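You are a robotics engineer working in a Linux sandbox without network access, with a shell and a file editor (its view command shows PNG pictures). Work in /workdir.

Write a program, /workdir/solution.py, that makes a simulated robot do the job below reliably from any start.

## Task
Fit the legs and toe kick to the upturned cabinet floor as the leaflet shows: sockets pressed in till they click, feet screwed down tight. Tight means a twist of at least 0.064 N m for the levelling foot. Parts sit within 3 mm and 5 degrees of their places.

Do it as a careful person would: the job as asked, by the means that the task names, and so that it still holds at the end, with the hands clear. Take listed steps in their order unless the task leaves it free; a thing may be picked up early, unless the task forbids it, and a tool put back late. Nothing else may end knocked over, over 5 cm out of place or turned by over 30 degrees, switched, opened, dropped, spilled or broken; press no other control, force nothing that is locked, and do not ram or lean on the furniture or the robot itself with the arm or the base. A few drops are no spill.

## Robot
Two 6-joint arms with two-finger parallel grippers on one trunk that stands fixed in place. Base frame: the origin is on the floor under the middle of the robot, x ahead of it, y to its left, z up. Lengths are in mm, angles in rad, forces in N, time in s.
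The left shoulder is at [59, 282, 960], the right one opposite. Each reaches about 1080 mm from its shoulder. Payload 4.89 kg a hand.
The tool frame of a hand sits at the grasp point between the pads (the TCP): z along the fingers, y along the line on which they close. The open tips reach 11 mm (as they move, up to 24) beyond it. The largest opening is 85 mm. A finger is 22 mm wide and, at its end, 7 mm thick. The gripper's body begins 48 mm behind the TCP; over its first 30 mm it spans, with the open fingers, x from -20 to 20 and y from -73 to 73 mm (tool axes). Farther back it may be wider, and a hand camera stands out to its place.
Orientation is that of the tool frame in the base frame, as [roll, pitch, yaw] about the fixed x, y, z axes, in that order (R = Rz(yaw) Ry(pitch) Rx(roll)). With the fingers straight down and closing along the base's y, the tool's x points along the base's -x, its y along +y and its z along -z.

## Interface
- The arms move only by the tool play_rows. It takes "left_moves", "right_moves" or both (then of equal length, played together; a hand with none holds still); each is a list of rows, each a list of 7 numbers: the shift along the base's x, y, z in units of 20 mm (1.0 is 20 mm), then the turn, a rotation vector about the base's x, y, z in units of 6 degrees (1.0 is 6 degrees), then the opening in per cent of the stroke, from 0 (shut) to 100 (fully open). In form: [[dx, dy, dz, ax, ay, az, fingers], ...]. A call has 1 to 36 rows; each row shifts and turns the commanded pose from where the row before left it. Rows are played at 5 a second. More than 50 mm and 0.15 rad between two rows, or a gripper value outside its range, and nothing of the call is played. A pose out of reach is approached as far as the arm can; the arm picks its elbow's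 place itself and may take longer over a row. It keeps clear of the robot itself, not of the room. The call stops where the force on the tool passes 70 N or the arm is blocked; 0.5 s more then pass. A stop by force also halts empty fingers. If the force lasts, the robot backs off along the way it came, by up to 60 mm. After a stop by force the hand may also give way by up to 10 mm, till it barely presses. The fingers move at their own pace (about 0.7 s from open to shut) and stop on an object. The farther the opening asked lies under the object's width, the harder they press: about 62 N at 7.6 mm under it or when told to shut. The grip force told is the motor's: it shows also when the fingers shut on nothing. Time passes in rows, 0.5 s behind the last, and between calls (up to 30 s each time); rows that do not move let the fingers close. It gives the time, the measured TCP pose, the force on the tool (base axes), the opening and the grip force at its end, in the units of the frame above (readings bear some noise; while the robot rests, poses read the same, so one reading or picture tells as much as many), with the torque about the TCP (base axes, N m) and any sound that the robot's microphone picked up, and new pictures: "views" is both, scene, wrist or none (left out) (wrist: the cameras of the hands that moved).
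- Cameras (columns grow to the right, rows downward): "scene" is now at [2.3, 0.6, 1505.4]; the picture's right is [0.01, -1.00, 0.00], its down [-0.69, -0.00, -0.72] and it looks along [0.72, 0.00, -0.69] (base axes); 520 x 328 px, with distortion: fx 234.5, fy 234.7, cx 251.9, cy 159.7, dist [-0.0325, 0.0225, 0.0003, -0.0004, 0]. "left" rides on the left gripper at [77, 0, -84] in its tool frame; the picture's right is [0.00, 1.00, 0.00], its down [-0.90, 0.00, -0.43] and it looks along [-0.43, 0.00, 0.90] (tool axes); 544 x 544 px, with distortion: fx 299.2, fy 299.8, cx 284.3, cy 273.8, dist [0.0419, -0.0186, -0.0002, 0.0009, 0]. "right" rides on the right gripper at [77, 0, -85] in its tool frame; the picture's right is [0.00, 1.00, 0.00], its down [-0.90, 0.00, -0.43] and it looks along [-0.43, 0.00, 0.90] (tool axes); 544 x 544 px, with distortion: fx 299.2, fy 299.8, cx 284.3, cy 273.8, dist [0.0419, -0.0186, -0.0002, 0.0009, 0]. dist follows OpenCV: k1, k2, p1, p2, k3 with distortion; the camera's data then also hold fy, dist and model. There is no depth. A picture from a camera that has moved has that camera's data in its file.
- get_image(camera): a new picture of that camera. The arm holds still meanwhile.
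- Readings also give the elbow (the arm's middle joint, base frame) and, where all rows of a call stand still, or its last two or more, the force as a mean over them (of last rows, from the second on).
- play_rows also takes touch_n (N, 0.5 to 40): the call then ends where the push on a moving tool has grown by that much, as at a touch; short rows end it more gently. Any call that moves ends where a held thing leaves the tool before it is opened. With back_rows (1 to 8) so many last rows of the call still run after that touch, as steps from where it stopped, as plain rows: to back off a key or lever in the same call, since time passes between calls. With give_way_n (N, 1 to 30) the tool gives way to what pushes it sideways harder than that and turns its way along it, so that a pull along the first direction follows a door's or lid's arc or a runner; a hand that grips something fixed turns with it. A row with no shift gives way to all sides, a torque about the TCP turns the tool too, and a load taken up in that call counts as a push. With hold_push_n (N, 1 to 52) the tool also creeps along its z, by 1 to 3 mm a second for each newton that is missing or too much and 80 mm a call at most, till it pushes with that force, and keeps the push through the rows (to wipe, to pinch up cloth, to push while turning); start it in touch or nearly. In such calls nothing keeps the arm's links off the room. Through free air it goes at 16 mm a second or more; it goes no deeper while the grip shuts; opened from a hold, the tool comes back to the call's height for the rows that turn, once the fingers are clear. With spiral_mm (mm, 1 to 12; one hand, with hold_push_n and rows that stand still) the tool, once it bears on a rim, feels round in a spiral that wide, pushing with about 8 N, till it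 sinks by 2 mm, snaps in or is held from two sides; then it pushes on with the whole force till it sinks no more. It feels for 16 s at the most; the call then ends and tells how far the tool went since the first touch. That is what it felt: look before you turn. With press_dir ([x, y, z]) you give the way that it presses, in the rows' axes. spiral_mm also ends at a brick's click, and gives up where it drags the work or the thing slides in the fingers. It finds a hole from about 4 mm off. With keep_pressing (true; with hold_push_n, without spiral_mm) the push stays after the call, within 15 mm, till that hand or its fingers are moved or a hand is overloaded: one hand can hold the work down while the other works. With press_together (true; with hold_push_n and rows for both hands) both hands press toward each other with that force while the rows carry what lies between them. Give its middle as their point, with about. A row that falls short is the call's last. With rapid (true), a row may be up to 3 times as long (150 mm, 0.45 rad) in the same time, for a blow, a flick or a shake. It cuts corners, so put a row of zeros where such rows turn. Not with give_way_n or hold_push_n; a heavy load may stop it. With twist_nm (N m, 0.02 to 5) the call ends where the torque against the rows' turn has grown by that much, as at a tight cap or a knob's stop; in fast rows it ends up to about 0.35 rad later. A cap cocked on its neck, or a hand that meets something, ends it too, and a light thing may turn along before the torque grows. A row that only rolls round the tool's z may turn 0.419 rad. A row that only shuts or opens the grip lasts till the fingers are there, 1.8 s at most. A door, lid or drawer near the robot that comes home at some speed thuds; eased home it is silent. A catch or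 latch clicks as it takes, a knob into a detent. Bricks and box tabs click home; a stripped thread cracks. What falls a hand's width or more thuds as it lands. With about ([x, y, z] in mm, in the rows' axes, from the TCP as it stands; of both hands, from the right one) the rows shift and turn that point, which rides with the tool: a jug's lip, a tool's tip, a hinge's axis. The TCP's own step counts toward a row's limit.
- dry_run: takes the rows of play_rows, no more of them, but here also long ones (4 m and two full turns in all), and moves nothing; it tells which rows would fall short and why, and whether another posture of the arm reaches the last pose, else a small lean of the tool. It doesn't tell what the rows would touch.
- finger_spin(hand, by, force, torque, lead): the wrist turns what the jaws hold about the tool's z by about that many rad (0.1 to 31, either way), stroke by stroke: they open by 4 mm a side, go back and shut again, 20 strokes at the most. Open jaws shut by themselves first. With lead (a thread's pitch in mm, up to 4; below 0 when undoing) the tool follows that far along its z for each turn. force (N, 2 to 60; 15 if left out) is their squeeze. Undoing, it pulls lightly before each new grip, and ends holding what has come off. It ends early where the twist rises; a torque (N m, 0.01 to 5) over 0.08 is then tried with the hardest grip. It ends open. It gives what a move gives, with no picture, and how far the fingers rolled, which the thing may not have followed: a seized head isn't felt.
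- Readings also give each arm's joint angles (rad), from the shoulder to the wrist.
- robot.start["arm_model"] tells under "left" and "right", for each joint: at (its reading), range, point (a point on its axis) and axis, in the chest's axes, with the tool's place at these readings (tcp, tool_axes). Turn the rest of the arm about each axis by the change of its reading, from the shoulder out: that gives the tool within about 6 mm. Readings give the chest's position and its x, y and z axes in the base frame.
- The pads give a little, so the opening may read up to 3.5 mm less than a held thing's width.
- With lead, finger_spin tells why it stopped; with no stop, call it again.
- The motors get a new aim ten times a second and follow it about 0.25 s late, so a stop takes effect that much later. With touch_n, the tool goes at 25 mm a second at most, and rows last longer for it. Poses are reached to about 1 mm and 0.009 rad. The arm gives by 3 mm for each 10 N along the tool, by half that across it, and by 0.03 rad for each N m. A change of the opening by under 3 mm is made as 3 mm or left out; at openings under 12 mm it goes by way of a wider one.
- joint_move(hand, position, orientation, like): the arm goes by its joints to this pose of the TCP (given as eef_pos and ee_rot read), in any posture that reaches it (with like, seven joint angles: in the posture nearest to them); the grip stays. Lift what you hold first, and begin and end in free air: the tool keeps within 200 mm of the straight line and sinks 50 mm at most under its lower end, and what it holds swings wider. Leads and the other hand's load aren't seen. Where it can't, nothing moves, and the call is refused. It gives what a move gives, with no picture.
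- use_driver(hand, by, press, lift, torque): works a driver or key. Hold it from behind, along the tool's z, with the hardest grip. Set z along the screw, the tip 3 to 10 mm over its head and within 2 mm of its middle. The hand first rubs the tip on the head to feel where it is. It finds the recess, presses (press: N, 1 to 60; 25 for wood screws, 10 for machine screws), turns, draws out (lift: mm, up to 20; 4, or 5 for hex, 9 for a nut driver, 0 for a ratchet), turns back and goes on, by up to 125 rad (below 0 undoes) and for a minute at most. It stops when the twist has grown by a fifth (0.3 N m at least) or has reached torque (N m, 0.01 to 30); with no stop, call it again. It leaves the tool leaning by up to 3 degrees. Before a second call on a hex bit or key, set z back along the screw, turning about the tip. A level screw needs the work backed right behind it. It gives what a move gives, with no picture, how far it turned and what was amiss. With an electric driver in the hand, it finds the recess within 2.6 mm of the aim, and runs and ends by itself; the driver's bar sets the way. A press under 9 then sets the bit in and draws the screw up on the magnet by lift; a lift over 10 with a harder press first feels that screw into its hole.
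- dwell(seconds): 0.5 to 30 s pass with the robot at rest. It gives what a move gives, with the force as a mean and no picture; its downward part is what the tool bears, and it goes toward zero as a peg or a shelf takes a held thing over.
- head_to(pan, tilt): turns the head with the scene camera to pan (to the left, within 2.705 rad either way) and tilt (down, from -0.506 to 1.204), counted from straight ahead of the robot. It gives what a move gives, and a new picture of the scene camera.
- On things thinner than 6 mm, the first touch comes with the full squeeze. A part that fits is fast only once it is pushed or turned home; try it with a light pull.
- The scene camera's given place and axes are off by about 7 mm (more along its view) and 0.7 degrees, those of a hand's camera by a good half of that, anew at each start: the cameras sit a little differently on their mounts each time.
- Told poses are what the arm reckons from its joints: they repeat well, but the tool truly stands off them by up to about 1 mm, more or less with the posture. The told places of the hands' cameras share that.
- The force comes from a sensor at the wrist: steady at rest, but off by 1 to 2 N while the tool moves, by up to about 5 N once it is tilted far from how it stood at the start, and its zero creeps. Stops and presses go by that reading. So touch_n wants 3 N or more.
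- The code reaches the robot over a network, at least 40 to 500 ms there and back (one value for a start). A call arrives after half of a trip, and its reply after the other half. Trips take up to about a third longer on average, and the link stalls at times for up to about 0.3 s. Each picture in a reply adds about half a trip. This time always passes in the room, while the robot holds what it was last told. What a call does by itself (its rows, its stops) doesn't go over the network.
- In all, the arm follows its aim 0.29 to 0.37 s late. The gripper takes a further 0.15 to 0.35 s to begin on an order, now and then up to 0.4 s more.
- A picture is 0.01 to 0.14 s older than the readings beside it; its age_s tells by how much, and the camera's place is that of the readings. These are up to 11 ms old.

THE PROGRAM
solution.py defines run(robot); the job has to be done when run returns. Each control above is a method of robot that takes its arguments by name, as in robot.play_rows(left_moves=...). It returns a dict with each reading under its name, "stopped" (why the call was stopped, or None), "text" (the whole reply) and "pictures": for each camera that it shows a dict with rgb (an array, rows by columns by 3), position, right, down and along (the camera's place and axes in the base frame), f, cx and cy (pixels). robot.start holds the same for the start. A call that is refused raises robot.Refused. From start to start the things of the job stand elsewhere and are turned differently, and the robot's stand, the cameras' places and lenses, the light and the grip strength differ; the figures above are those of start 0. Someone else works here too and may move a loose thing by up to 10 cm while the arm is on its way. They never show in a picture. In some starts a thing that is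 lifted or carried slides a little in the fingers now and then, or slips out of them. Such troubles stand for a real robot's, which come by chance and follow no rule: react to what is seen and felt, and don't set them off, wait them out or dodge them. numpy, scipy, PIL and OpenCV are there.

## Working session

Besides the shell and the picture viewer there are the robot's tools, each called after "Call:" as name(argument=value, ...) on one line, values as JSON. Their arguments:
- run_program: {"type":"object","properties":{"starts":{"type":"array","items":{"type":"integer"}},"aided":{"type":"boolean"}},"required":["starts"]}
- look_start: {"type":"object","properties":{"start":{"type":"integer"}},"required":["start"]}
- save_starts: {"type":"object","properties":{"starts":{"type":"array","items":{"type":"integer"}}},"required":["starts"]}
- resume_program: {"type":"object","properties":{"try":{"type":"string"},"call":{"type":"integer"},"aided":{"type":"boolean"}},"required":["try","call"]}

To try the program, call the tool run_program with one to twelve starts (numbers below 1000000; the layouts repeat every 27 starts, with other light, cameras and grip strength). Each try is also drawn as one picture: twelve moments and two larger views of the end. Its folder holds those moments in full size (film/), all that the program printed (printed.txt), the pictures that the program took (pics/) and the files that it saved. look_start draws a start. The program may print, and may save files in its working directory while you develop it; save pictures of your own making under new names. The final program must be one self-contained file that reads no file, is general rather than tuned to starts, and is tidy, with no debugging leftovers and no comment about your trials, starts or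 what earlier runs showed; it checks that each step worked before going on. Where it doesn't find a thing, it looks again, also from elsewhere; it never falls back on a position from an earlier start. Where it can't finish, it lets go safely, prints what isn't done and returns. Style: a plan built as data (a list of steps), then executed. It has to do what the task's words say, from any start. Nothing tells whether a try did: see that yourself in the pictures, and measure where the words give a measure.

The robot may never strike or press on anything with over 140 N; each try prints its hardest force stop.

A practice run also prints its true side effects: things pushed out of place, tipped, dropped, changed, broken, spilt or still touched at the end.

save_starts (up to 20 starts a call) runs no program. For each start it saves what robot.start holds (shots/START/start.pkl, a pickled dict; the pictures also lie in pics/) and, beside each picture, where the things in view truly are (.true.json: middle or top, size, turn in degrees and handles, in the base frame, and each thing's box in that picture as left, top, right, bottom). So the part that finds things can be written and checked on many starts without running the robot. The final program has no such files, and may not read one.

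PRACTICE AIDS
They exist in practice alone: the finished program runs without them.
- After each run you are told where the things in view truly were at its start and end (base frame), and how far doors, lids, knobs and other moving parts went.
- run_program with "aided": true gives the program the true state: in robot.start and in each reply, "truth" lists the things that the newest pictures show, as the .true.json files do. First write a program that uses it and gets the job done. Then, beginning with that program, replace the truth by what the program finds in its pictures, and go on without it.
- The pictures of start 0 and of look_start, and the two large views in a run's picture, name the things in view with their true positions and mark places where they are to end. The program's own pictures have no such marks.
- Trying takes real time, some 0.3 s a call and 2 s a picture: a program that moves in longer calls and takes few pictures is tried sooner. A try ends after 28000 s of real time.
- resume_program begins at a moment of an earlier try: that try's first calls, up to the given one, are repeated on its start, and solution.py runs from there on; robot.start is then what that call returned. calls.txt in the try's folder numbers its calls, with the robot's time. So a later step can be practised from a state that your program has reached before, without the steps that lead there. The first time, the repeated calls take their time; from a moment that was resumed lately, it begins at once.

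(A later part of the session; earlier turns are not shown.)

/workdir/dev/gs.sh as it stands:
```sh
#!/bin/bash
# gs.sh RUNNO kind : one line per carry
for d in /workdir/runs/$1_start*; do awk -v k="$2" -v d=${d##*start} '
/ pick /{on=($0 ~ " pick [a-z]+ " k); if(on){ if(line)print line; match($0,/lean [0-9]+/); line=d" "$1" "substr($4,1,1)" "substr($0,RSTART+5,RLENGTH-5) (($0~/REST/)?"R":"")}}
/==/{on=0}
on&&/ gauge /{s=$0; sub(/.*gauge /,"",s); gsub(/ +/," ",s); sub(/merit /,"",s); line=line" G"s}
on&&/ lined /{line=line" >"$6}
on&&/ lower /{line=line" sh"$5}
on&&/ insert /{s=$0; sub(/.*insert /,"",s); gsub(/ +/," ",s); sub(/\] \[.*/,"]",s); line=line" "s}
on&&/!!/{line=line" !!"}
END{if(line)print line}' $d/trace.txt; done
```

Call:
run_program(starts=[1,3,4,9,10,11,13,15,17,21,24,26], aided=true)

```text
start 1: the program ran to its end; ended at 943 s after 293 calls; force stops 0; side effects: none; picture: runs/013_start1/film.png
truly, at the start (base frame, mm): toe kick board middle [775.0, 431.0, 801.0], turned 180.0 degrees; cabinet leg middle [938.0, -218.0, 793.0], turned -173.0 degrees; cabinet leg middle [830.0, -290.0, 793.0], turned -90.0 degrees; cabinet leg middle [906.0, -386.0, 793.0], turned -95.0 degrees; cabinet leg middle [835.0, -348.0, 793.0], turned 64.0 degrees; toe kick clip middle [856.0, 249.0, 766.0], turned 66.0 degrees; toe kick clip middle [938.0, 324.0, 766.0], turned -107.0 degrees; leg socket middle [612.0, 253.0, 770.0], turned -12.0 degrees; levelling foot middle [652.0, -291.0, 768.0], turned 44.0 degrees; leg socket middle [660.0, 350.0, 770.0], turned -90.0 degrees; levelling foot middle [737.0, -383.0, 768.0], turned -40.0 degrees; leg socket middle [776.0, 246.0, 770.0], turned 0.0 degrees; levelling foot middle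 [738.0, -176.0, 768.0], turned -3.0 degrees; leg socket middle [768.0, 481.0, 760.0], turned -177.0 degrees; levelling foot middle [946.0, -287.0, 768.0], turned -126.0 degrees; cabinet floor panel middle [775.0, 30.0, 759.0], turned -90.0 degrees
truly, at the end (base frame, mm): toe kick board middle [716.0, 30.0, 820.0], turned -90.0 degrees; cabinet leg middle [871.0, 134.0, 821.0], turned -154.0 degrees; cabinet leg middle [756.0, 135.0, 821.0], turned -34.0 degrees; cabinet leg middle [870.0, -75.0, 821.0], turned -93.0 degrees; cabinet leg middle [755.0, -75.0, 821.0], turned 87.0 degrees; toe kick clip middle [749.0, 135.0, 815.0], turned -90.0 degrees; toe kick clip middle [748.0, -75.0, 815.0], turned -91.0 degrees; leg socket middle [870.0, -75.0, 778.0], turned -90.0 degrees; levelling foot middle [870.0, -75.0, 866.0], turned 43.0 degrees; levelling foot middle [756.0, 135.0, 866.0], turned -7.0 degrees; leg socket middle [871.0, 134.0, 778.0], turned -90.0 degrees; levelling foot middle [871.0, 134.0, 866.0], turned -12.0 degrees; levelling foot middle [755.0, -75.0, 866.0], turned -127.0 degrees; cabinet face frame middle [383.0, 942.0, 834.0], turned -177.0 degrees; cabinet hinge carton middle [720.0, 880.0, 832.0], turned 180.0 degrees; cabinet hinge middle [760.0, 843.0, 835.0], turned -176.0 degrees

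start 3: the program ran to its end; ended at 1128 s after 324 calls; force stops 0; side effects: none; picture: runs/013_start3/film.png
truly, at the start (base frame, mm): toe kick board middle [825.0, 381.0, 801.0], turned 180.0 degrees; cabinet leg middle [908.0, -433.0, 793.0], turned -62.0 degrees; cabinet leg middle [915.0, -378.0, 793.0], turned 59.0 degrees; cabinet leg middle [921.0, -214.0, 792.0], turned 42.0 degrees; cabinet leg middle [782.0, -399.0, 793.0], turned 31.0 degrees; toe kick clip middle [890.0, 199.0, 766.0], turned 32.0 degrees; toe kick clip middle [1005.0, 228.0, 765.0], turned 100.0 degrees; leg socket middle [674.0, 189.0, 770.0], turned -127.0 degrees; levelling foot middle [659.0, -240.0, 768.0], turned -172.0 degrees; leg socket middle [710.0, 300.0, 770.0], turned -90.0 degrees; levelling foot middle [730.0, -315.0, 768.0], turned 88.0 degrees; leg socket middle [800.0, 205.0, 770.0], turned -90.0 degrees; levelling foot middle [790.0, -250.0, 768.0], turned -90.0 degrees; leg socket middle [800.0, 300.0, 770.0], turned -90.0 degrees; levelling foot middle [708.0, -411.0, 768.0], turned -14.0 degrees
truly, at the end (base frame, mm): toe kick board middle [765.0, -21.0, 820.0], turned -90.0 degrees; cabinet leg middle [806.0, 84.0, 821.0], turned -94.0 degrees; cabinet leg middle [805.0, -126.0, 821.0], turned 86.0 degrees; cabinet leg middle [920.0, -126.0, 821.0], turned 26.0 degrees; cabinet leg middle [921.0, 84.0, 821.0], turned 87.0 degrees; toe kick clip middle [798.0, -125.0, 815.0], turned -90.0 degrees; toe kick clip middle [799.0, 84.0, 815.0], turned -90.0 degrees; leg socket middle [920.0, -126.0, 778.0], turned -90.0 degrees; levelling foot middle [921.0, 84.0, 866.0], turned -177.0 degrees; levelling foot middle [806.0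, 84.0, 866.0], turned 79.0 degrees; leg socket middle [921.0, 84.0, 778.0], turned -90.0 degrees; levelling foot middle [805.0, -125.0, 866.0], turned -96.0 degrees; levelling foot middle [920.0, -126.0, 866.0], turned 8.0 degrees; cabinet face frame middle [432.0, 892.0, 834.0], turned -177.0 degrees; cabinet hinge middle [732.0, 792.0, 835.0], turned 179.0 degrees; cabinet hinge carton middle [770.0, 830.0, 832.0], turned 180.0 degrees

start 4: the program ran to its end; ended at 1074 s after 329 calls; force stops 0; side effects: none; picture: runs/013_start4/film.png
truly, at the start (base frame, mm): toe kick board middle [775.0, 331.0, 801.0], turned 180.0 degrees; cabinet leg middle [992.0, -468.0, 756.0], turned -89.0 degrees; cabinet leg middle [830.0, -390.0, 793.0], turned -90.0 degrees; cabinet leg middle [733.0, -489.0, 793.0], turned 160.0 degrees; cabinet leg middle [799.0, -466.0, 793.0], turned 172.0 degrees; toe kick clip middle [945.0, 256.0, 766.0], turned -81.0 degrees; toe kick clip middle [861.0, 393.0, 762.0], turned -19.0 degrees; leg socket middle [660.0, 155.0, 770.0], turned -90.0 degrees; levelling foot middle [634.0, -312.0, 768.0], turned -66.0 degrees; leg socket middle [660.0, 250.0, 770.0], turned -90.0 degrees; levelling foot middle [615.0, -473.0, 768.0], turned 95.0 degrees; leg socket middle [826.0, 139.0, 769.0], turned -26.0 degrees; levelling foot middle [780.0, -313.0, 768.0], turned 175.0 degrees; leg socket middle [750.0, 250.0, 770.0], turned -90.0 degrees; levelling foot middle [775.0, -392.0, 768.0], turned -177.0 degrees; cabinet floor panel middle [775.0, -70.0, 759.0], turned -90.0 degrees
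truly, at the end (base frame, mm): toe kick board middle [712.0, -68.0, 820.0], turned -90.0 degrees; cabinet leg middle [752.0, -174.0, 821.0], turned -153.0 degrees; cabinet leg middle [753.0, 36.0, 821.0], turned -93.0 degrees; cabinet leg middle [868.0, 36.0, 821.0], turned -153.0 degrees; cabinet leg middle [867.0, -174.0, 821.0], turned 146.0 degrees; toe kick clip middle [745.0, -173.0, 815.0], turned -91.0 degrees; toe kick clip middle [745.0, 36.0, 815.0], turned -91.0 degrees; leg socket middle [867.0, -174.0, 778.0], turned -90.0 degrees; levelling foot middle [868.0, 36.0, 866.0], turned -30.0 degrees; leg socket middle [752.0, -174.0, 778.0], turned -90.0 degrees; levelling foot middle [867.0, -174.0, 866.0], turned 98.0 degrees; leg socket middle [868.0, 36.0, 778.0], turned -90.0 degrees; levelling foot middle [752.0, -174.0, 866.0], turned 176.0 degrees; levelling foot middle [753.0, 36.0, 866.0], turned -179.0 degrees; cabinet face frame middle [382.0, 842.0, 834.0], turned -177.0 degrees; cabinet hinge middle [682.0, 742.0, 835.0], turned 179.0 degrees

start 9: the program ran to its end; ended at 952 s after 292 calls; force stops 1, the hardest at 70 N; side effects: none; picture: runs/013_start9/film.png
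truly, at the start (base frame, mm): toe kick board middle [775.0, 331.0, 801.0], turned 180.0 degrees; cabinet leg middle [759.0, -453.0, 793.0], turned -167.0 degrees; cabinet leg middle [830.0, -390.0, 793.0], turned -90.0 degrees; cabinet leg middle [692.0, -480.0, 793.0], turned 38.0 degrees; cabinet leg middle [659.0, -394.0, 793.0], turned 41.0 degrees; toe kick clip middle [850.0, 163.0, 766.0], turned -93.0 degrees; toe kick clip middle [927.0, 270.0, 766.0], turned -176.0 degrees; leg socket middle [648.0, 169.0, 770.0], turned 178.0 degrees; levelling foot middle [864.0, -467.0, 768.0], turned 95.0 degrees; leg socket middle [660.0, 250.0, 770.0], turned -90.0 degrees; levelling foot middle [686.0, -269.0, 768.0], turned 116.0 degrees; leg socket middle [729.0, 138.0, 770.0], turned -10.0 degrees; levelling foot middle [966.0, -464.0, 764.0], turned 169.0 degrees; leg socket middle [775.0, 252.0, 770.0], turned -1.0 degrees; levelling foot middle [724.0, -370.0, 768.0], turned 10.0 degrees; cabinet floor panel middle [775.0, -70.0, 759.0], turned -90.0 degrees
truly, at the end (base frame, mm): toe kick board middle [715.0, -70.0, 820.0], turned -90.0 degrees; cabinet leg middle [870.0, 35.0, 821.0], turned -153.0 degrees; cabinet leg middle [755.0, -176.0, 821.0], turned -93.0 degrees; cabinet leg middle [870.0, -175.0, 821.0], turned 28.0 degrees; cabinet leg middle [755.0, 34.0, 821.0], turned 27.0 degrees; toe kick clip middle [748.0, -176.0, 815.0], turned -90.0 degrees; toe kick clip middle [748.0, 34.0, 815.0], turned -90.0 degrees; leg socket middle [870.0, 35.0, 778.0], turned 90.0 degrees; levelling foot middle [755.0, 34.0, 866.0], turned 96.0 degrees; levelling foot middle [870.0, -175.0, 866.0], turned 120.0 degrees; leg socket middle [870.0, -175.0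, 778.0], turned -90.0 degrees; levelling foot middle [755.0, -176.0, 866.0], turned 165.0 degrees; leg socket middle [755.0, -176.0, 778.0], turned -90.0 degrees; levelling foot middle [870.0, 35.0, 866.0], turned 31.0 degrees; cabinet face frame middle [382.0, 842.0, 834.0], turned -177.0 degrees; cabinet hinge middle [682.0, 742.0, 835.0], turned 179.0 degrees

start 10: the program ran to its end; ended at 1027 s after 334 calls; force stops 0; side effects: none; picture: runs/013_start10/film.png
truly, at the start (base frame, mm): toe kick board middle [775.0, 431.0, 801.0], turned 180.0 degrees; cabinet leg middle [770.0, -308.0, 793.0], turned -99.0 degrees; cabinet leg middle [830.0, -290.0, 793.0], turned -90.0 degrees; cabinet leg middle [1019.0, -263.0, 756.0], turned 87.0 degrees; cabinet leg middle [804.0, -378.0, 793.0], turned 25.0 degrees; toe kick clip middle [839.0, 246.0, 766.0], turned -88.0 degrees; toe kick clip middle [872.0, 332.0, 766.0], turned -33.0 degrees; leg socket middle [660.0, 255.0, 770.0], turned -90.0 degrees; levelling foot middle [696.0, -223.0, 768.0], turned -1.0 degrees; leg socket middle [660.0, 350.0, 770.0], turned -90.0 degrees; levelling foot middle [613.0, -227.0, 768.0], turned -22.0 degrees; leg socket middle [750.0, 255.0, 770.0], turned -90.0 degrees; levelling foot middle [709.0, -382.0, 768.0], turned -71.0 degrees; leg socket middle [750.0, 350.0, 770.0], turned -90.0 degrees; levelling foot middle [884.0, -381.0, 768.0], turned -147.0 degrees
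truly, at the end (base frame, mm): toe kick board middle [717.0, 28.0, 820.0], turned -90.0 degrees; cabinet leg middle [871.0, 135.0, 821.0], turned -93.0 degrees; cabinet leg middle [756.0, 135.0, 821.0], turned -93.0 degrees; cabinet leg middle [756.0, -75.0, 821.0], turned 89.0 degrees; cabinet leg middle [871.0, -75.0, 821.0], turned 27.0 degrees; toe kick clip middle [750.0, -75.0, 815.0], turned -90.0 degrees; toe kick clip middle [749.0, 134.0, 815.0], turned -89.0 degrees; leg socket middle [871.0, -75.0, 778.0], turned -90.0 degrees; levelling foot middle [872.0, 135.0, 866.0], turned 0.0 degrees; levelling foot middle [756.0, -75.0, 866.0], turned -19.0 degrees; leg socket middle [871.0, 135.0, 778.0], turned -90.0 degrees; levelling foot middle [871.0, -75.0, 866.0], turned -72.0 degrees; levelling foot middle [756.0, 135.0, 866.0], turned -152.0 degrees; cabinet face frame middle [383.0, 942.0, 834.0], turned -177.0 degrees; cabinet hinge carton middle [720.0, 880.0, 832.0], turned 180.0 degrees; cabinet hinge middle [760.0, 843.0, 835.0], turned -176.0 degrees

start 11: the program ran to its end; ended at 1018 s after 299 calls; force stops 0; side effects: none; picture: runs/013_start11/film.png
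truly, at the start (base frame, mm): toe kick board middle [775.0, 331.0, 801.0], turned 180.0 degrees; cabinet leg middle [912.0, -263.0, 792.0], turned -60.0 degrees; cabinet leg middle [793.0, -392.0, 793.0], turned -44.0 degrees; cabinet leg middle [939.0, -321.0, 793.0], turned -41.0 degrees; cabinet leg middle [607.0, -302.0, 793.0], turned 177.0 degrees; toe kick clip middle [901.0, 133.0, 766.0], turned 137.0 degrees; toe kick clip middle [873.0, 250.0, 766.0], turned -90.0 degrees; leg socket middle [697.0, 125.0, 769.0], turned 66.0 degrees; levelling foot middle [714.0, -369.0, 768.0], turned 87.0 degrees; leg socket middle [617.0, 222.0, 769.0], turned 81.0 degrees; levelling foot middle [637.0, -441.0, 768.0], turned -91.0 degrees; leg socket middle [792.0, 136.0, 770.0], turned 162.0 degrees; levelling foot middle [885.0, -483.0, 768.0], turned -56.0 degrees; leg socket middle [750.0, 250.0, 770.0], turned -90.0 degrees; levelling foot middle [742.0, -265.0, 768.0], turned -158.0 degrees; cabinet floor panel middle [775.0, -70.0, 759.0], turned -90.0 degrees
truly, at the end (base frame, mm): toe kick board middle [716.0, -72.0, 820.0], turned -91.0 degrees; cabinet leg middle [757.0, 36.0, 821.0], turned -34.0 degrees; cabinet leg middle [870.0, -175.0, 821.0], turned -34.0 degrees; cabinet leg middle [755.0, -174.0, 821.0], turned -34.0 degrees; cabinet leg middle [872.0, 35.0, 821.0], turned -154.0 degrees; toe kick clip middle [750.0, 35.0, 815.0], turned -87.0 degrees; toe kick clip middle [748.0, -175.0, 815.0], turned -87.0 degrees; leg socket middle [870.0, -175.0, 778.0], turned 89.0 degrees; levelling foot middle [870.0, -175.0, 866.0], turned 86.0 degrees; leg socket middle [755.0, -174.0, 778.0], turned 89.0 degrees; levelling foot middle [872.0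, 35.0, 866.0], turned -64.0 degrees; leg socket middle [872.0, 35.0, 778.0], turned 89.0 degrees; levelling foot middle [757.0, 36.0, 866.0], turned -63.0 degrees; levelling foot middle [755.0, -174.0, 866.0], turned -157.0 degrees; cabinet face frame middle [382.0, 842.0, 834.0], turned -177.0 degrees; cabinet hinge middle [682.0, 742.0, 835.0], turned 179.0 degrees

start 13: the program ran to its end; ended at 1103 s after 335 calls; force stops 0; side effects: none; picture: runs/013_start13/film.png
truly, at the start (base frame, mm): toe kick board middle [825.0, 381.0, 801.0], turned 180.0 degrees; cabinet leg middle [1079.0, -357.0, 756.0], turned -95.0 degrees; cabinet leg middle [880.0, -340.0, 793.0], turned -90.0 degrees; cabinet leg middle [915.0, -408.0, 793.0], turned 103.0 degrees; cabinet leg middle [654.0, -346.0, 793.0], turned 99.0 degrees; toe kick clip middle [764.0, 434.0, 762.0], turned -91.0 degrees; toe kick clip middle [962.0, 300.0, 766.0], turned -144.0 degrees; leg socket middle [751.0, 207.0, 769.0], turned -96.0 degrees; levelling foot middle [749.0, -438.0, 768.0], turned -178.0 degrees; leg socket middle [867.0, 194.0, 769.0], turned -102.0 degrees; levelling foot middle [713.0, -252.0, 768.0], turned 136.0 degrees; leg socket middle [710.0, 300.0, 770.0], turned -52.0 degrees; levelling foot middle [799.0, -321.0, 768.0], turned -48.0 degrees; leg socket middle [800.0, 300.0, 770.0], turned -90.0 degrees; levelling foot middle [924.0, -196.0, 768.0], turned 1.0 degrees; cabinet floor panel middle [825.0, -20.0, 759.0], turned -90.0 degrees
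truly, at the end (base frame, mm): toe kick board middle [766.0, -20.0, 820.0], turned -90.0 degrees; cabinet leg middle [805.0, -125.0, 821.0], turned -33.0 degrees; cabinet leg middle [920.0, -124.0, 821.0], turned -33.0 degrees; cabinet leg middle [805.0, 85.0, 821.0], turned 147.0 degrees; cabinet leg middle [920.0, 85.0, 821.0], turned 86.0 degrees; toe kick clip middle [798.0, 85.0, 815.0], turned -90.0 degrees; toe kick clip middle [799.0, -125.0, 815.0], turned -90.0 degrees; levelling foot middle [920.0, -124.0, 866.0], turned -152.0 degrees; leg socket middle [920.0, 85.0, 778.0], turned -90.0 degrees; levelling foot middle [920.0, 85.0, 866.0], turned 138.0 degrees; leg socket middle [920.0, -124.0, 778.0], turned -90.0 degrees; levelling foot middle [805.0, 85.0, 866.0], turned -32.0 degrees; levelling foot middle [805.0, -125.0, 866.0], turned -2.0 degrees; cabinet face frame middle [432.0, 892.0, 834.0], turned -177.0 degrees; cabinet hinge middle [732.0, 792.0, 835.0], turned 179.0 degrees; cabinet hinge carton middle [770.0, 830.0, 832.0], turned 180.0 degrees

start 15: the program ran to its end; ended at 1018 s after 328 calls; force stops 0; side effects: none; picture: runs/013_start15/film.png
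truly, at the start (base frame, mm): toe kick board middle [775.0, 331.0, 801.0], turned 180.0 degrees; cabinet leg middle [679.0, -460.0, 793.0], turned 160.0 degrees; cabinet leg middle [824.0, -425.0, 793.0], turned 145.0 degrees; cabinet leg middle [1020.0, -392.0, 756.0], turned -89.0 degrees; toe kick clip middle [852.0, 174.0, 766.0], turned -29.0 degrees; toe kick clip middle [950.0, 248.0, 766.0], turned -29.0 degrees; leg socket middle [610.0, 159.0, 769.0], turned 59.0 degrees; levelling foot middle [655.0, -300.0, 768.0], turned -90.0 degrees; leg socket middle [650.0, 276.0, 770.0], turned -7.0 degrees; levelling foot middle [655.0, -390.0, 768.0], turned -90.0 degrees; leg socket middle [735.0, 157.0, 770.0], turned 156.0 degrees; levelling foot middle [752.0, -299.0, 768.0], turned 133.0 degrees; leg socket middle [750.0, 250.0, 770.0], turned -90.0 degrees; levelling foot middle [740.0, -390.0, 768.0], turned -90.0 degrees; cabinet floor panel middle [775.0, -70.0, 759.0], turned -90.0 degrees; leg parts board middle [775.0, -70.0, 756.0], turned -90.0 degrees
truly, at the end (base frame, mm): toe kick board middle [716.0, -71.0, 820.0], turned -90.0 degrees; cabinet leg middle [871.0, 35.0, 821.0], turned -152.0 degrees; cabinet leg middle [871.0, -175.0, 821.0], turned 147.0 degrees; cabinet leg middle [756.0, -175.0, 821.0], turned -33.0 degrees; cabinet leg middle [756.0, 35.0, 821.0], turned -153.0 degrees; toe kick clip middle [749.0, -176.0, 815.0], turned -89.0 degrees; toe kick clip middle [748.0, 34.0, 815.0], turned -90.0 degrees; leg socket middle [756.0, -175.0, 778.0], turned 90.0 degrees; levelling foot middle [871.0, 35.0, 866.0], turned -62.0 degrees; leg socket middle [871.0, 35.0, 778.0], turned -90.0 degrees; levelling foot middle [871.0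, -175.0, 866.0], turned -91.0 degrees; leg socket middle [871.0, -175.0, 778.0], turned 90.0 degrees; levelling foot middle [756.0, -175.0, 866.0], turned 134.0 degrees; levelling foot middle [756.0, 35.0, 866.0], turned -104.0 degrees; cabinet face frame middle [382.0, 842.0, 834.0], turned -177.0 degrees; cabinet hinge middle [682.0, 742.0, 835.0], turned 179.0 degrees

start 17: the program ran to its end; ended at 1035 s after 311 calls; force stops 0; side effects: none; picture: runs/013_start17/film.png
truly, at the start (base frame, mm): toe kick board middle [775.0, 431.0, 801.0], turned 180.0 degrees; cabinet leg middle [943.0, -351.0, 793.0], turned 68.0 degrees; cabinet leg middle [830.0, -290.0, 793.0], turned -90.0 degrees; cabinet leg middle [900.0, -200.0, 793.0], turned -90.0 degrees; cabinet leg middle [1020.0, -246.0, 756.0], turned 97.0 degrees; toe kick clip middle [873.0, 255.0, 766.0], turned -90.0 degrees; toe kick clip middle [862.0, 336.0, 766.0], turned 56.0 degrees; leg socket middle [660.0, 255.0, 770.0], turned -90.0 degrees; levelling foot middle [860.0, -375.0, 768.0], turned -74.0 degrees; leg socket middle [588.0, 343.0, 765.0], turned 111.0 degrees; levelling foot middle [653.0, -243.0, 768.0], turned -158.0 degrees; leg socket middle [772.0, 289.0, 770.0], turned 38.0 degrees; levelling foot middle [631.0, -344.0, 768.0], turned 131.0 degrees; leg socket middle [959.0, 359.0, 764.0], turned 62.0 degrees; levelling foot middle [741.0, -235.0, 768.0], turned -171.0 degrees; cabinet floor panel middle [775.0, 30.0, 759.0], turned -90.0 degrees
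truly, at the end (base frame, mm): toe kick board middle [713.0, 36.0, 820.0], turned -92.0 degrees; cabinet leg middle [757.0, 139.0, 821.0], turned 85.0 degrees; cabinet leg middle [872.0, 135.0, 821.0], turned -95.0 degrees; cabinet leg middle [865.0, -74.0, 821.0], turned -95.0 degrees; cabinet leg middle [750.0, -71.0, 821.0], turned 26.0 degrees; toe kick clip middle [743.0, -70.0, 815.0], turned -92.0 degrees; toe kick clip middle [750.0, 139.0, 814.0], turned -92.0 degrees; leg socket middle [865.0, -75.0, 778.0], turned -92.0 degrees; levelling foot middle [757.0, 139.0, 866.0], turned -71.0 degrees; levelling foot middle [872.0, 135.0, 866.0], turned -165.0 degrees; leg socket middle [872.0, 135.0, 778.0], turned 88.0 degrees; levelling foot middle [865.0, -74.0, 866.0], turned 166.0 degrees; levelling foot middle [750.0, -71.0, 866.0], turned -171.0 degrees; cabinet face frame middle [383.0, 942.0, 834.0], turned -177.0 degrees; cabinet hinge carton middle [720.0, 880.0, 832.0], turned 180.0 degrees; cabinet hinge middle [760.0, 843.0, 835.0], turned -176.0 degrees

start 21: the program ran to its end; ended at 1008 s after 302 calls; force stops 0; side effects: none; picture: runs/013_start21/film.png
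truly, at the start (base frame, mm): toe kick board middle [775.0, 381.0, 801.0], turned 180.0 degrees; cabinet leg middle [674.0, -398.0, 793.0], turned 70.0 degrees; cabinet leg middle [830.0, -340.0, 793.0], turned -90.0 degrees; cabinet leg middle [874.0, -214.0, 792.0], turned 49.0 degrees; cabinet leg middle [915.0, -395.0, 793.0], turned 146.0 degrees; toe kick clip middle [767.0, 438.0, 762.0], turned 71.0 degrees; toe kick clip middle [935.0, 289.0, 766.0], turned 151.0 degrees; leg socket middle [869.0, 200.0, 769.0], turned -7.0 degrees; levelling foot middle [604.0, -254.0, 768.0], turned -70.0 degrees; leg socket middle [615.0, 239.0, 770.0], turned -20.0 degrees; levelling foot middle [605.0, -420.0, 768.0], turned -122.0 degrees; leg socket middle [766.0, 208.0, 770.0], turned 131.0 degrees; levelling foot middle [846.0, -417.0, 768.0], turned -1.0 degrees; leg socket middle [750.0, 300.0, 770.0], turned -90.0 degrees; levelling foot middle [745.0, -438.0, 768.0], turned 125.0 degrees; cabinet floor panel middle [775.0, -20.0, 759.0], turned -90.0 degrees
truly, at the end (base frame, mm): toe kick board middle [717.0, -19.0, 820.0], turned -90.0 degrees; cabinet leg middle [871.0, 84.0, 821.0], turned 87.0 degrees; cabinet leg middle [872.0, -125.0, 821.0], turned -93.0 degrees; cabinet leg middle [758.0, -126.0, 821.0], turned 30.0 degrees; cabinet leg middle [756.0, 83.0, 821.0], turned 150.0 degrees; toe kick clip middle [749.0, 84.0, 815.0], turned -92.0 degrees; toe kick clip middle [750.0, -126.0, 815.0], turned -92.0 degrees; leg socket middle [871.0, 84.0, 778.0], turned -90.0 degrees; levelling foot middle [871.0, 84.0, 866.0], turned -74.0 degrees; leg socket middle [872.0, -125.0, 778.0], turned -90.0 degrees; levelling foot middle [872.0, -125.0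, 866.0], turned -126.0 degrees; levelling foot middle [758.0, -126.0, 866.0], turned 0.0 degrees; levelling foot middle [756.0, 84.0, 866.0], turned 130.0 degrees; cabinet face frame middle [382.0, 892.0, 834.0], turned -177.0 degrees; cabinet hinge middle [682.0, 792.0, 835.0], turned 179.0 degrees; cabinet hinge carton middle [720.0, 830.0, 832.0], turned 180.0 degrees

start 24: the program ran to its end; ended at 965 s after 304 calls; force stops 1, the hardest at 70 N; side effects: none; picture: runs/013_start24/film.png
truly, at the start (base frame, mm): toe kick board middle [775.0, 381.0, 801.0], turned 180.0 degrees; cabinet leg middle [740.0, -351.0, 793.0], turned 48.0 degrees; cabinet leg middle [830.0, -340.0, 793.0], turned -90.0 degrees; cabinet leg middle [776.0, -414.0, 793.0], turned -37.0 degrees; cabinet leg middle [993.0, -295.0, 756.0], turned 101.0 degrees; toe kick clip middle [880.0, 218.0, 766.0], turned 61.0 degrees; toe kick clip middle [973.0, 312.0, 762.0], turned -118.0 degrees; leg socket middle [660.0, 205.0, 770.0], turned -90.0 degrees; levelling foot middle [610.0, -240.0, 768.0], turned 91.0 degrees; leg socket middle [641.0, 283.0, 770.0], turned -29.0 degrees; levelling foot middle [602.0, -352.0, 768.0], turned 39.0 degrees; leg socket middle [750.0, 205.0, 770.0], turned -90.0 degrees; levelling foot middle [648.0, -430.0, 768.0], turned -78.0 degrees; leg socket middle [750.0, 300.0, 770.0], turned -90.0 degrees; levelling foot middle [850.0, -418.0, 768.0], turned -170.0 degrees; cabinet floor panel middle [775.0, -20.0, 759.0], turned -90.0 degrees
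truly, at the end (base frame, mm): toe kick board middle [717.0, -22.0, 820.0], turned -90.0 degrees; cabinet leg middle [871.0, 84.0, 821.0], turned 89.0 degrees; cabinet leg middle [756.0, 85.0, 821.0], turned -92.0 degrees; cabinet leg middle [870.0, -125.0, 821.0], turned -34.0 degrees; cabinet leg middle [755.0, -125.0, 821.0], turned 27.0 degrees; toe kick clip middle [750.0, 84.0, 815.0], turned -89.0 degrees; toe kick clip middle [749.0, -126.0, 815.0], turned -89.0 degrees; leg socket middle [870.0, -125.0, 778.0], turned -90.0 degrees; levelling foot middle [871.0, 84.0, 866.0], turned 91.0 degrees; levelling foot middle [870.0, -125.0, 866.0], turned 32.0 degrees; leg socket middle [871.0, 84.0, 778.0], turned -90.0 degrees; levelling foot middle [756.0, 85.0, 866.0], turned -78.0 degrees; levelling foot middle [755.0, -125.0, 866.0], turned -174.0 degrees; cabinet face frame middle [382.0, 892.0, 834.0], turned -177.0 degrees; cabinet hinge middle [682.0, 792.0, 835.0], turned 179.0 degrees; cabinet hinge carton middle [720.0, 830.0, 832.0], turned 180.0 degrees

start 26: the program ran to its end; ended at 1070 s after 319 calls; force stops 0; side effects: none; picture: runs/013_start26/film.png
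truly, at the start (base frame, mm): toe kick board middle [775.0, 431.0, 801.0], turned 180.0 degrees; cabinet leg middle [635.0, -218.0, 793.0], turned 1.0 degrees; cabinet leg middle [830.0, -290.0, 793.0], turned -90.0 degrees; cabinet leg middle [771.0, -324.0, 793.0], turned -27.0 degrees; cabinet leg middle [1017.0, -229.0, 756.0], turned 103.0 degrees; toe kick clip middle [843.0, 257.0, 766.0], turned 107.0 degrees; toe kick clip middle [912.0, 366.0, 766.0], turned -12.0 degrees; leg socket middle [660.0, 255.0, 770.0], turned -90.0 degrees; levelling foot middle [771.0, -183.0, 768.0], turned 85.0 degrees; leg socket middle [660.0, 350.0, 770.0], turned -90.0 degrees; levelling foot middle [661.0, -332.0, 768.0], turned -177.0 degrees; leg socket middle [750.0, 255.0, 770.0], turned -90.0 degrees; levelling foot middle [901.0, -373.0, 768.0], turned 69.0 degrees; leg socket middle [750.0, 350.0, 770.0], turned -90.0 degrees; levelling foot middle [750.0, -259.0, 768.0], turned 92.0 degrees; cabinet floor panel middle [775.0, 30.0, 759.0], turned -90.0 degrees
truly, at the end (base frame, mm): toe kick board middle [714.0, 31.0, 820.0], turned -90.0 degrees; cabinet leg middle [754.0, -74.0, 821.0], turned 27.0 degrees; cabinet leg middle [869.0, -73.0, 821.0], turned -93.0 degrees; cabinet leg middle [869.0, 136.0, 821.0], turned 28.0 degrees; cabinet leg middle [754.0, 136.0, 821.0], turned 147.0 degrees; toe kick clip middle [747.0, 136.0, 815.0], turned -89.0 degrees; toe kick clip middle [747.0, -74.0, 815.0], turned -89.0 degrees; leg socket middle [869.0, -73.0, 778.0], turned -90.0 degrees; levelling foot middle [869.0, 136.0, 866.0], turned 89.0 degrees; levelling foot middle [754.0, -73.0, 866.0], turned 175.0 degrees; leg socket middle [869.0, 136.0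, 778.0], turned -90.0 degrees; levelling foot middle [754.0, 136.0, 866.0], turned 64.0 degrees; levelling foot middle [869.0, -73.0, 866.0], turned 87.0 degrees; cabinet face frame middle [383.0, 942.0, 834.0], turned -177.0 degrees; cabinet hinge carton middle [720.0, 880.0, 832.0], turned 180.0 degrees; cabinet hinge middle [760.0, 843.0, 835.0], turned -176.0 degrees
```

```bash
cd /workdir; cp -r src /workdir/src_v1; for d in runs/013_start*; do echo "--- ${d##*start}: $(grep -h '!!\|insert False\|RECOVER' $d/trace.txt | cut -c1-110 | tr '\n' ' ')"; done; grep -H "play.*stopped" runs/013_start*/trace.txt | grep -v twist_nm | cut -c1-220; for d in runs/013_start*; do echo "${d##*start} $(sed -n '/== slide the toe/,$p' $d/trace.txt | grep 'gauge\|insert\|behold' | tail -3 | cut -c10- | tr -s ' ' | tr '\n' ' ')"; done
```

```text
--- 1: 
--- 10: [59 190]   !! pick_up Setback the fingers did not close on the socket  [59 190]   RECOVER the fingers did not close on the socket [122 348]   !! line_up Setback a leg slipped out of the fingers  [122 348]   RECOVER a leg slipped out of the fingers [148 421]   !! behold Setback a leg is not where it was  [148 421]   RECOVER a leg is not where it was 
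--- 11: [129 420]   !! behold Setback a clip is not where it was  [129 420]   RECOVER a clip is not where it was 
--- 13: 
--- 15: [140 405]   !! line_up Setback a leg slipped out of the fingers  [140 405]   RECOVER a leg slipped out of the fingers 
--- 17: [105 333]   insert False [ 0.4 -0.6 15.7] [ 0.1 -0.  -0.1] 
--- 21: [290 968]   insert False [-0.2  1.  23.4] [-0.1  0.1  0. ] 
--- 24: 
--- 26: 
--- 3: [70 234]   !! behold Setback a socket is not where it was  [70 234]   RECOVER a socket is not where it was 
--- 4: [27 118]   !! pick_up Setback the fingers met something on their way to a socket  [27 118]   RECOVER the fingers met something on their way to a socket [139 421]   !! behold Setback a leg is not where it was  [139 421]   RECOVER a leg is not where it was [153 468]   insert False [ 0.7 -0.2  8.1] [ 0.  -0.4  0.1] 
--- 9: 
runs/013_start10/trace.txt:[121 347]     play 14 {} z 874.6 F [-0.5 -0.1 -0.2] Tz 0.02 w 23.0 stopped in row 10 (right hand): the held thing left the tool 
runs/013_start15/trace.txt:[139 404]     play 19 {} z 857.7 F [-0.8 -0.9  0.3] Tz -0.07 w 23.2 stopped in row 5 (right hand): the held thing left the tool; 
runs/013_start21/trace.txt:[298 995]     play 0 {'hold_push_n': 10.0, 'press_dir': [0, 0, -1], 'spiral_mm': 3} z 855.6 F [ 0.1 -1.3 -1.8] Tz -0.04 w 16.1 stopped in row 10 (left hand): it sank and bears again, or i 
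runs/013_start24/trace.txt:[78 236]     play 0 {'hold_push_n': 50, 'press_dir': [0, 0, -1]} z 797.7 F [-3.5  0.3  3.2] Tz 0.11 w 38.9 stopped in row 6 (left hand): the force on the tool passed i snap
runs/013_start9/trace.txt:[77 245]     play 0 {'hold_push_n': 50, 'press_dir': [0, 0, -1]} z 799.7 F [-2.2  0.5 -0.2] Tz 0.00 w 36.0 stopped in row 5 (left hand): the force on the tool passed i snap
1  gauge [-0.1 -0.3 0.5] [-0.1 0.3 -0.1] merit 0.82  insert True [0.4 0.2 1.5] [-0.1 -0. 0.2]  behold toe kick [ 0.6 -0.2 1. ] [0. 0. 0.3] merit 0.94 local (-63.4 -0.2 1.0 y0.3 t0.0) 
10 ] gauge [-0. -0.5 -2.3] [-0. 0.5 0. ] merit 0.78 ] insert True [ 0.4 -0.3 -0.8] [-0.1 0. 0.4] ] behold toe kick [ 1.6 -0.8 1. ] [0. 0. 0.4] merit 0.92 local (-62.4 -0.8 1.0 y0.4 t0.0) 
11  gauge [1.4 0. 0.7] [ 0.1 -0.1 -0.1] merit 0.82 ] insert True [ 0.8 -1.1 1.4] [-0.2 0. -0. ] ] behold toe kick [ 0.9 -2.1 0.6] [ 0. 0. -0.4] merit 0.78 local (-63.1 -2.1 0.6 y-0.4 t0.0) 
13 ] gauge [-1.3 0. 0.7] [-0.1 -0.2 -0.2] merit 0.81 ] insert True [ 0.4 -0.2 1.4] [-0.1 0. 0.3] ] behold toe kick [1.1 0. 0.9] [0. 0. 0.2] merit 0.94 local (-62.9 0.0 0.9 y0.2 t0.0) 
15  gauge [-0.4 -0.3 1.1] [-0.3 0.1 -0.1] merit 0.77 ] insert True [0. 0.3 1.6] [-0.1 0.1 -0.2] ] behold toe kick [ 0.3 -0.4 0.9] [ 0. 0. -0.2] merit 0.92 local (-63.7 -0.4 0.9 y-0.2 t0.0) 
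17 ] gauge [ 0.2 -0.5 1.2] [-0.3 -0.1 0.1] merit 0.81 ] insert True [0.5 0.3 2.2] [0. 0.1 0. ] ] behold toe kick [0.3 0.3 0.9] [0. 0. 0.1] merit 0.93 local (-63.7 0.3 0.9 y0.1 t0.0) 
21  gauge [0.1 0.1 0. ] [ 0. -0.1 -0. ] merit 0.82  insert True [ 2.5 -3.5 1.9] [ 0.3 0.5 -0.1] ] behold toe kick [0.8 1.8 0.7] [-0. 0. 0.4] merit 0.84 local (-63.1 1.8 0.7 y0.4 t0.0) 
24  gauge [-0. -0.8 -2.8] [-0.1 0.2 0. ] merit 0.74  insert True [ 0.8 -0.2 -2.1] [-0.2 -0. -0.1]  behold toe kick [ 1.9 -0.9 1.1] [-0. 0. -0.3] merit 0.87 local (-62.1 -0.9 1.1 y-0.3 t0.0) 
26 ] gauge [0.3 0. 0.9] [-0.3 -0.1 -0.1] merit 0.82 ] insert True [ 0.2 -0.1 1.8] [-0.2 0.1 -0.2] ] behold toe kick [0.5 0.4 0.9] [0. 0. 0.] merit 0.93 local (-63.5 0.4 0.9 y0.0 t0.0) 
3 ] gauge [ 1. 0.1 -0.2] [ 0.2 0.6 -0.3] merit 0.67 ] insert True [0.1 0.4 0.7] [0.4 0.1 0.1] ] behold toe kick [ 0.3 -0.3 0.9] [0. 0. 0.4] merit 0.92 local (-63.7 -0.3 0.9 y0.4 t0.0) 
4 ] gauge [ 0.4 -0.1 0.7] [-0.2 -0.6 -0.1] merit 0.77 ] insert True [ 0.3 -0.2 2. ] [ 0. -0. 0.1] ] behold toe kick [0.3 1.1 0.5] [0. 0. 0.4] merit 0.91 local (-63.7 1.1 0.5 y0.4 t0.0) 
9  gauge [-0.5 0.2 0.6] [-0.1 -0.3 0. ] merit 0.83  insert True [-0.3 0.1 1.5] [-0.4 -0.1 -0.1]  behold toe kick [-0. 0.1 0.7] [0. 0. 0.] merit 0.95 local (-64.0 0.1 0.7 y0.0 t0.0) 
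```

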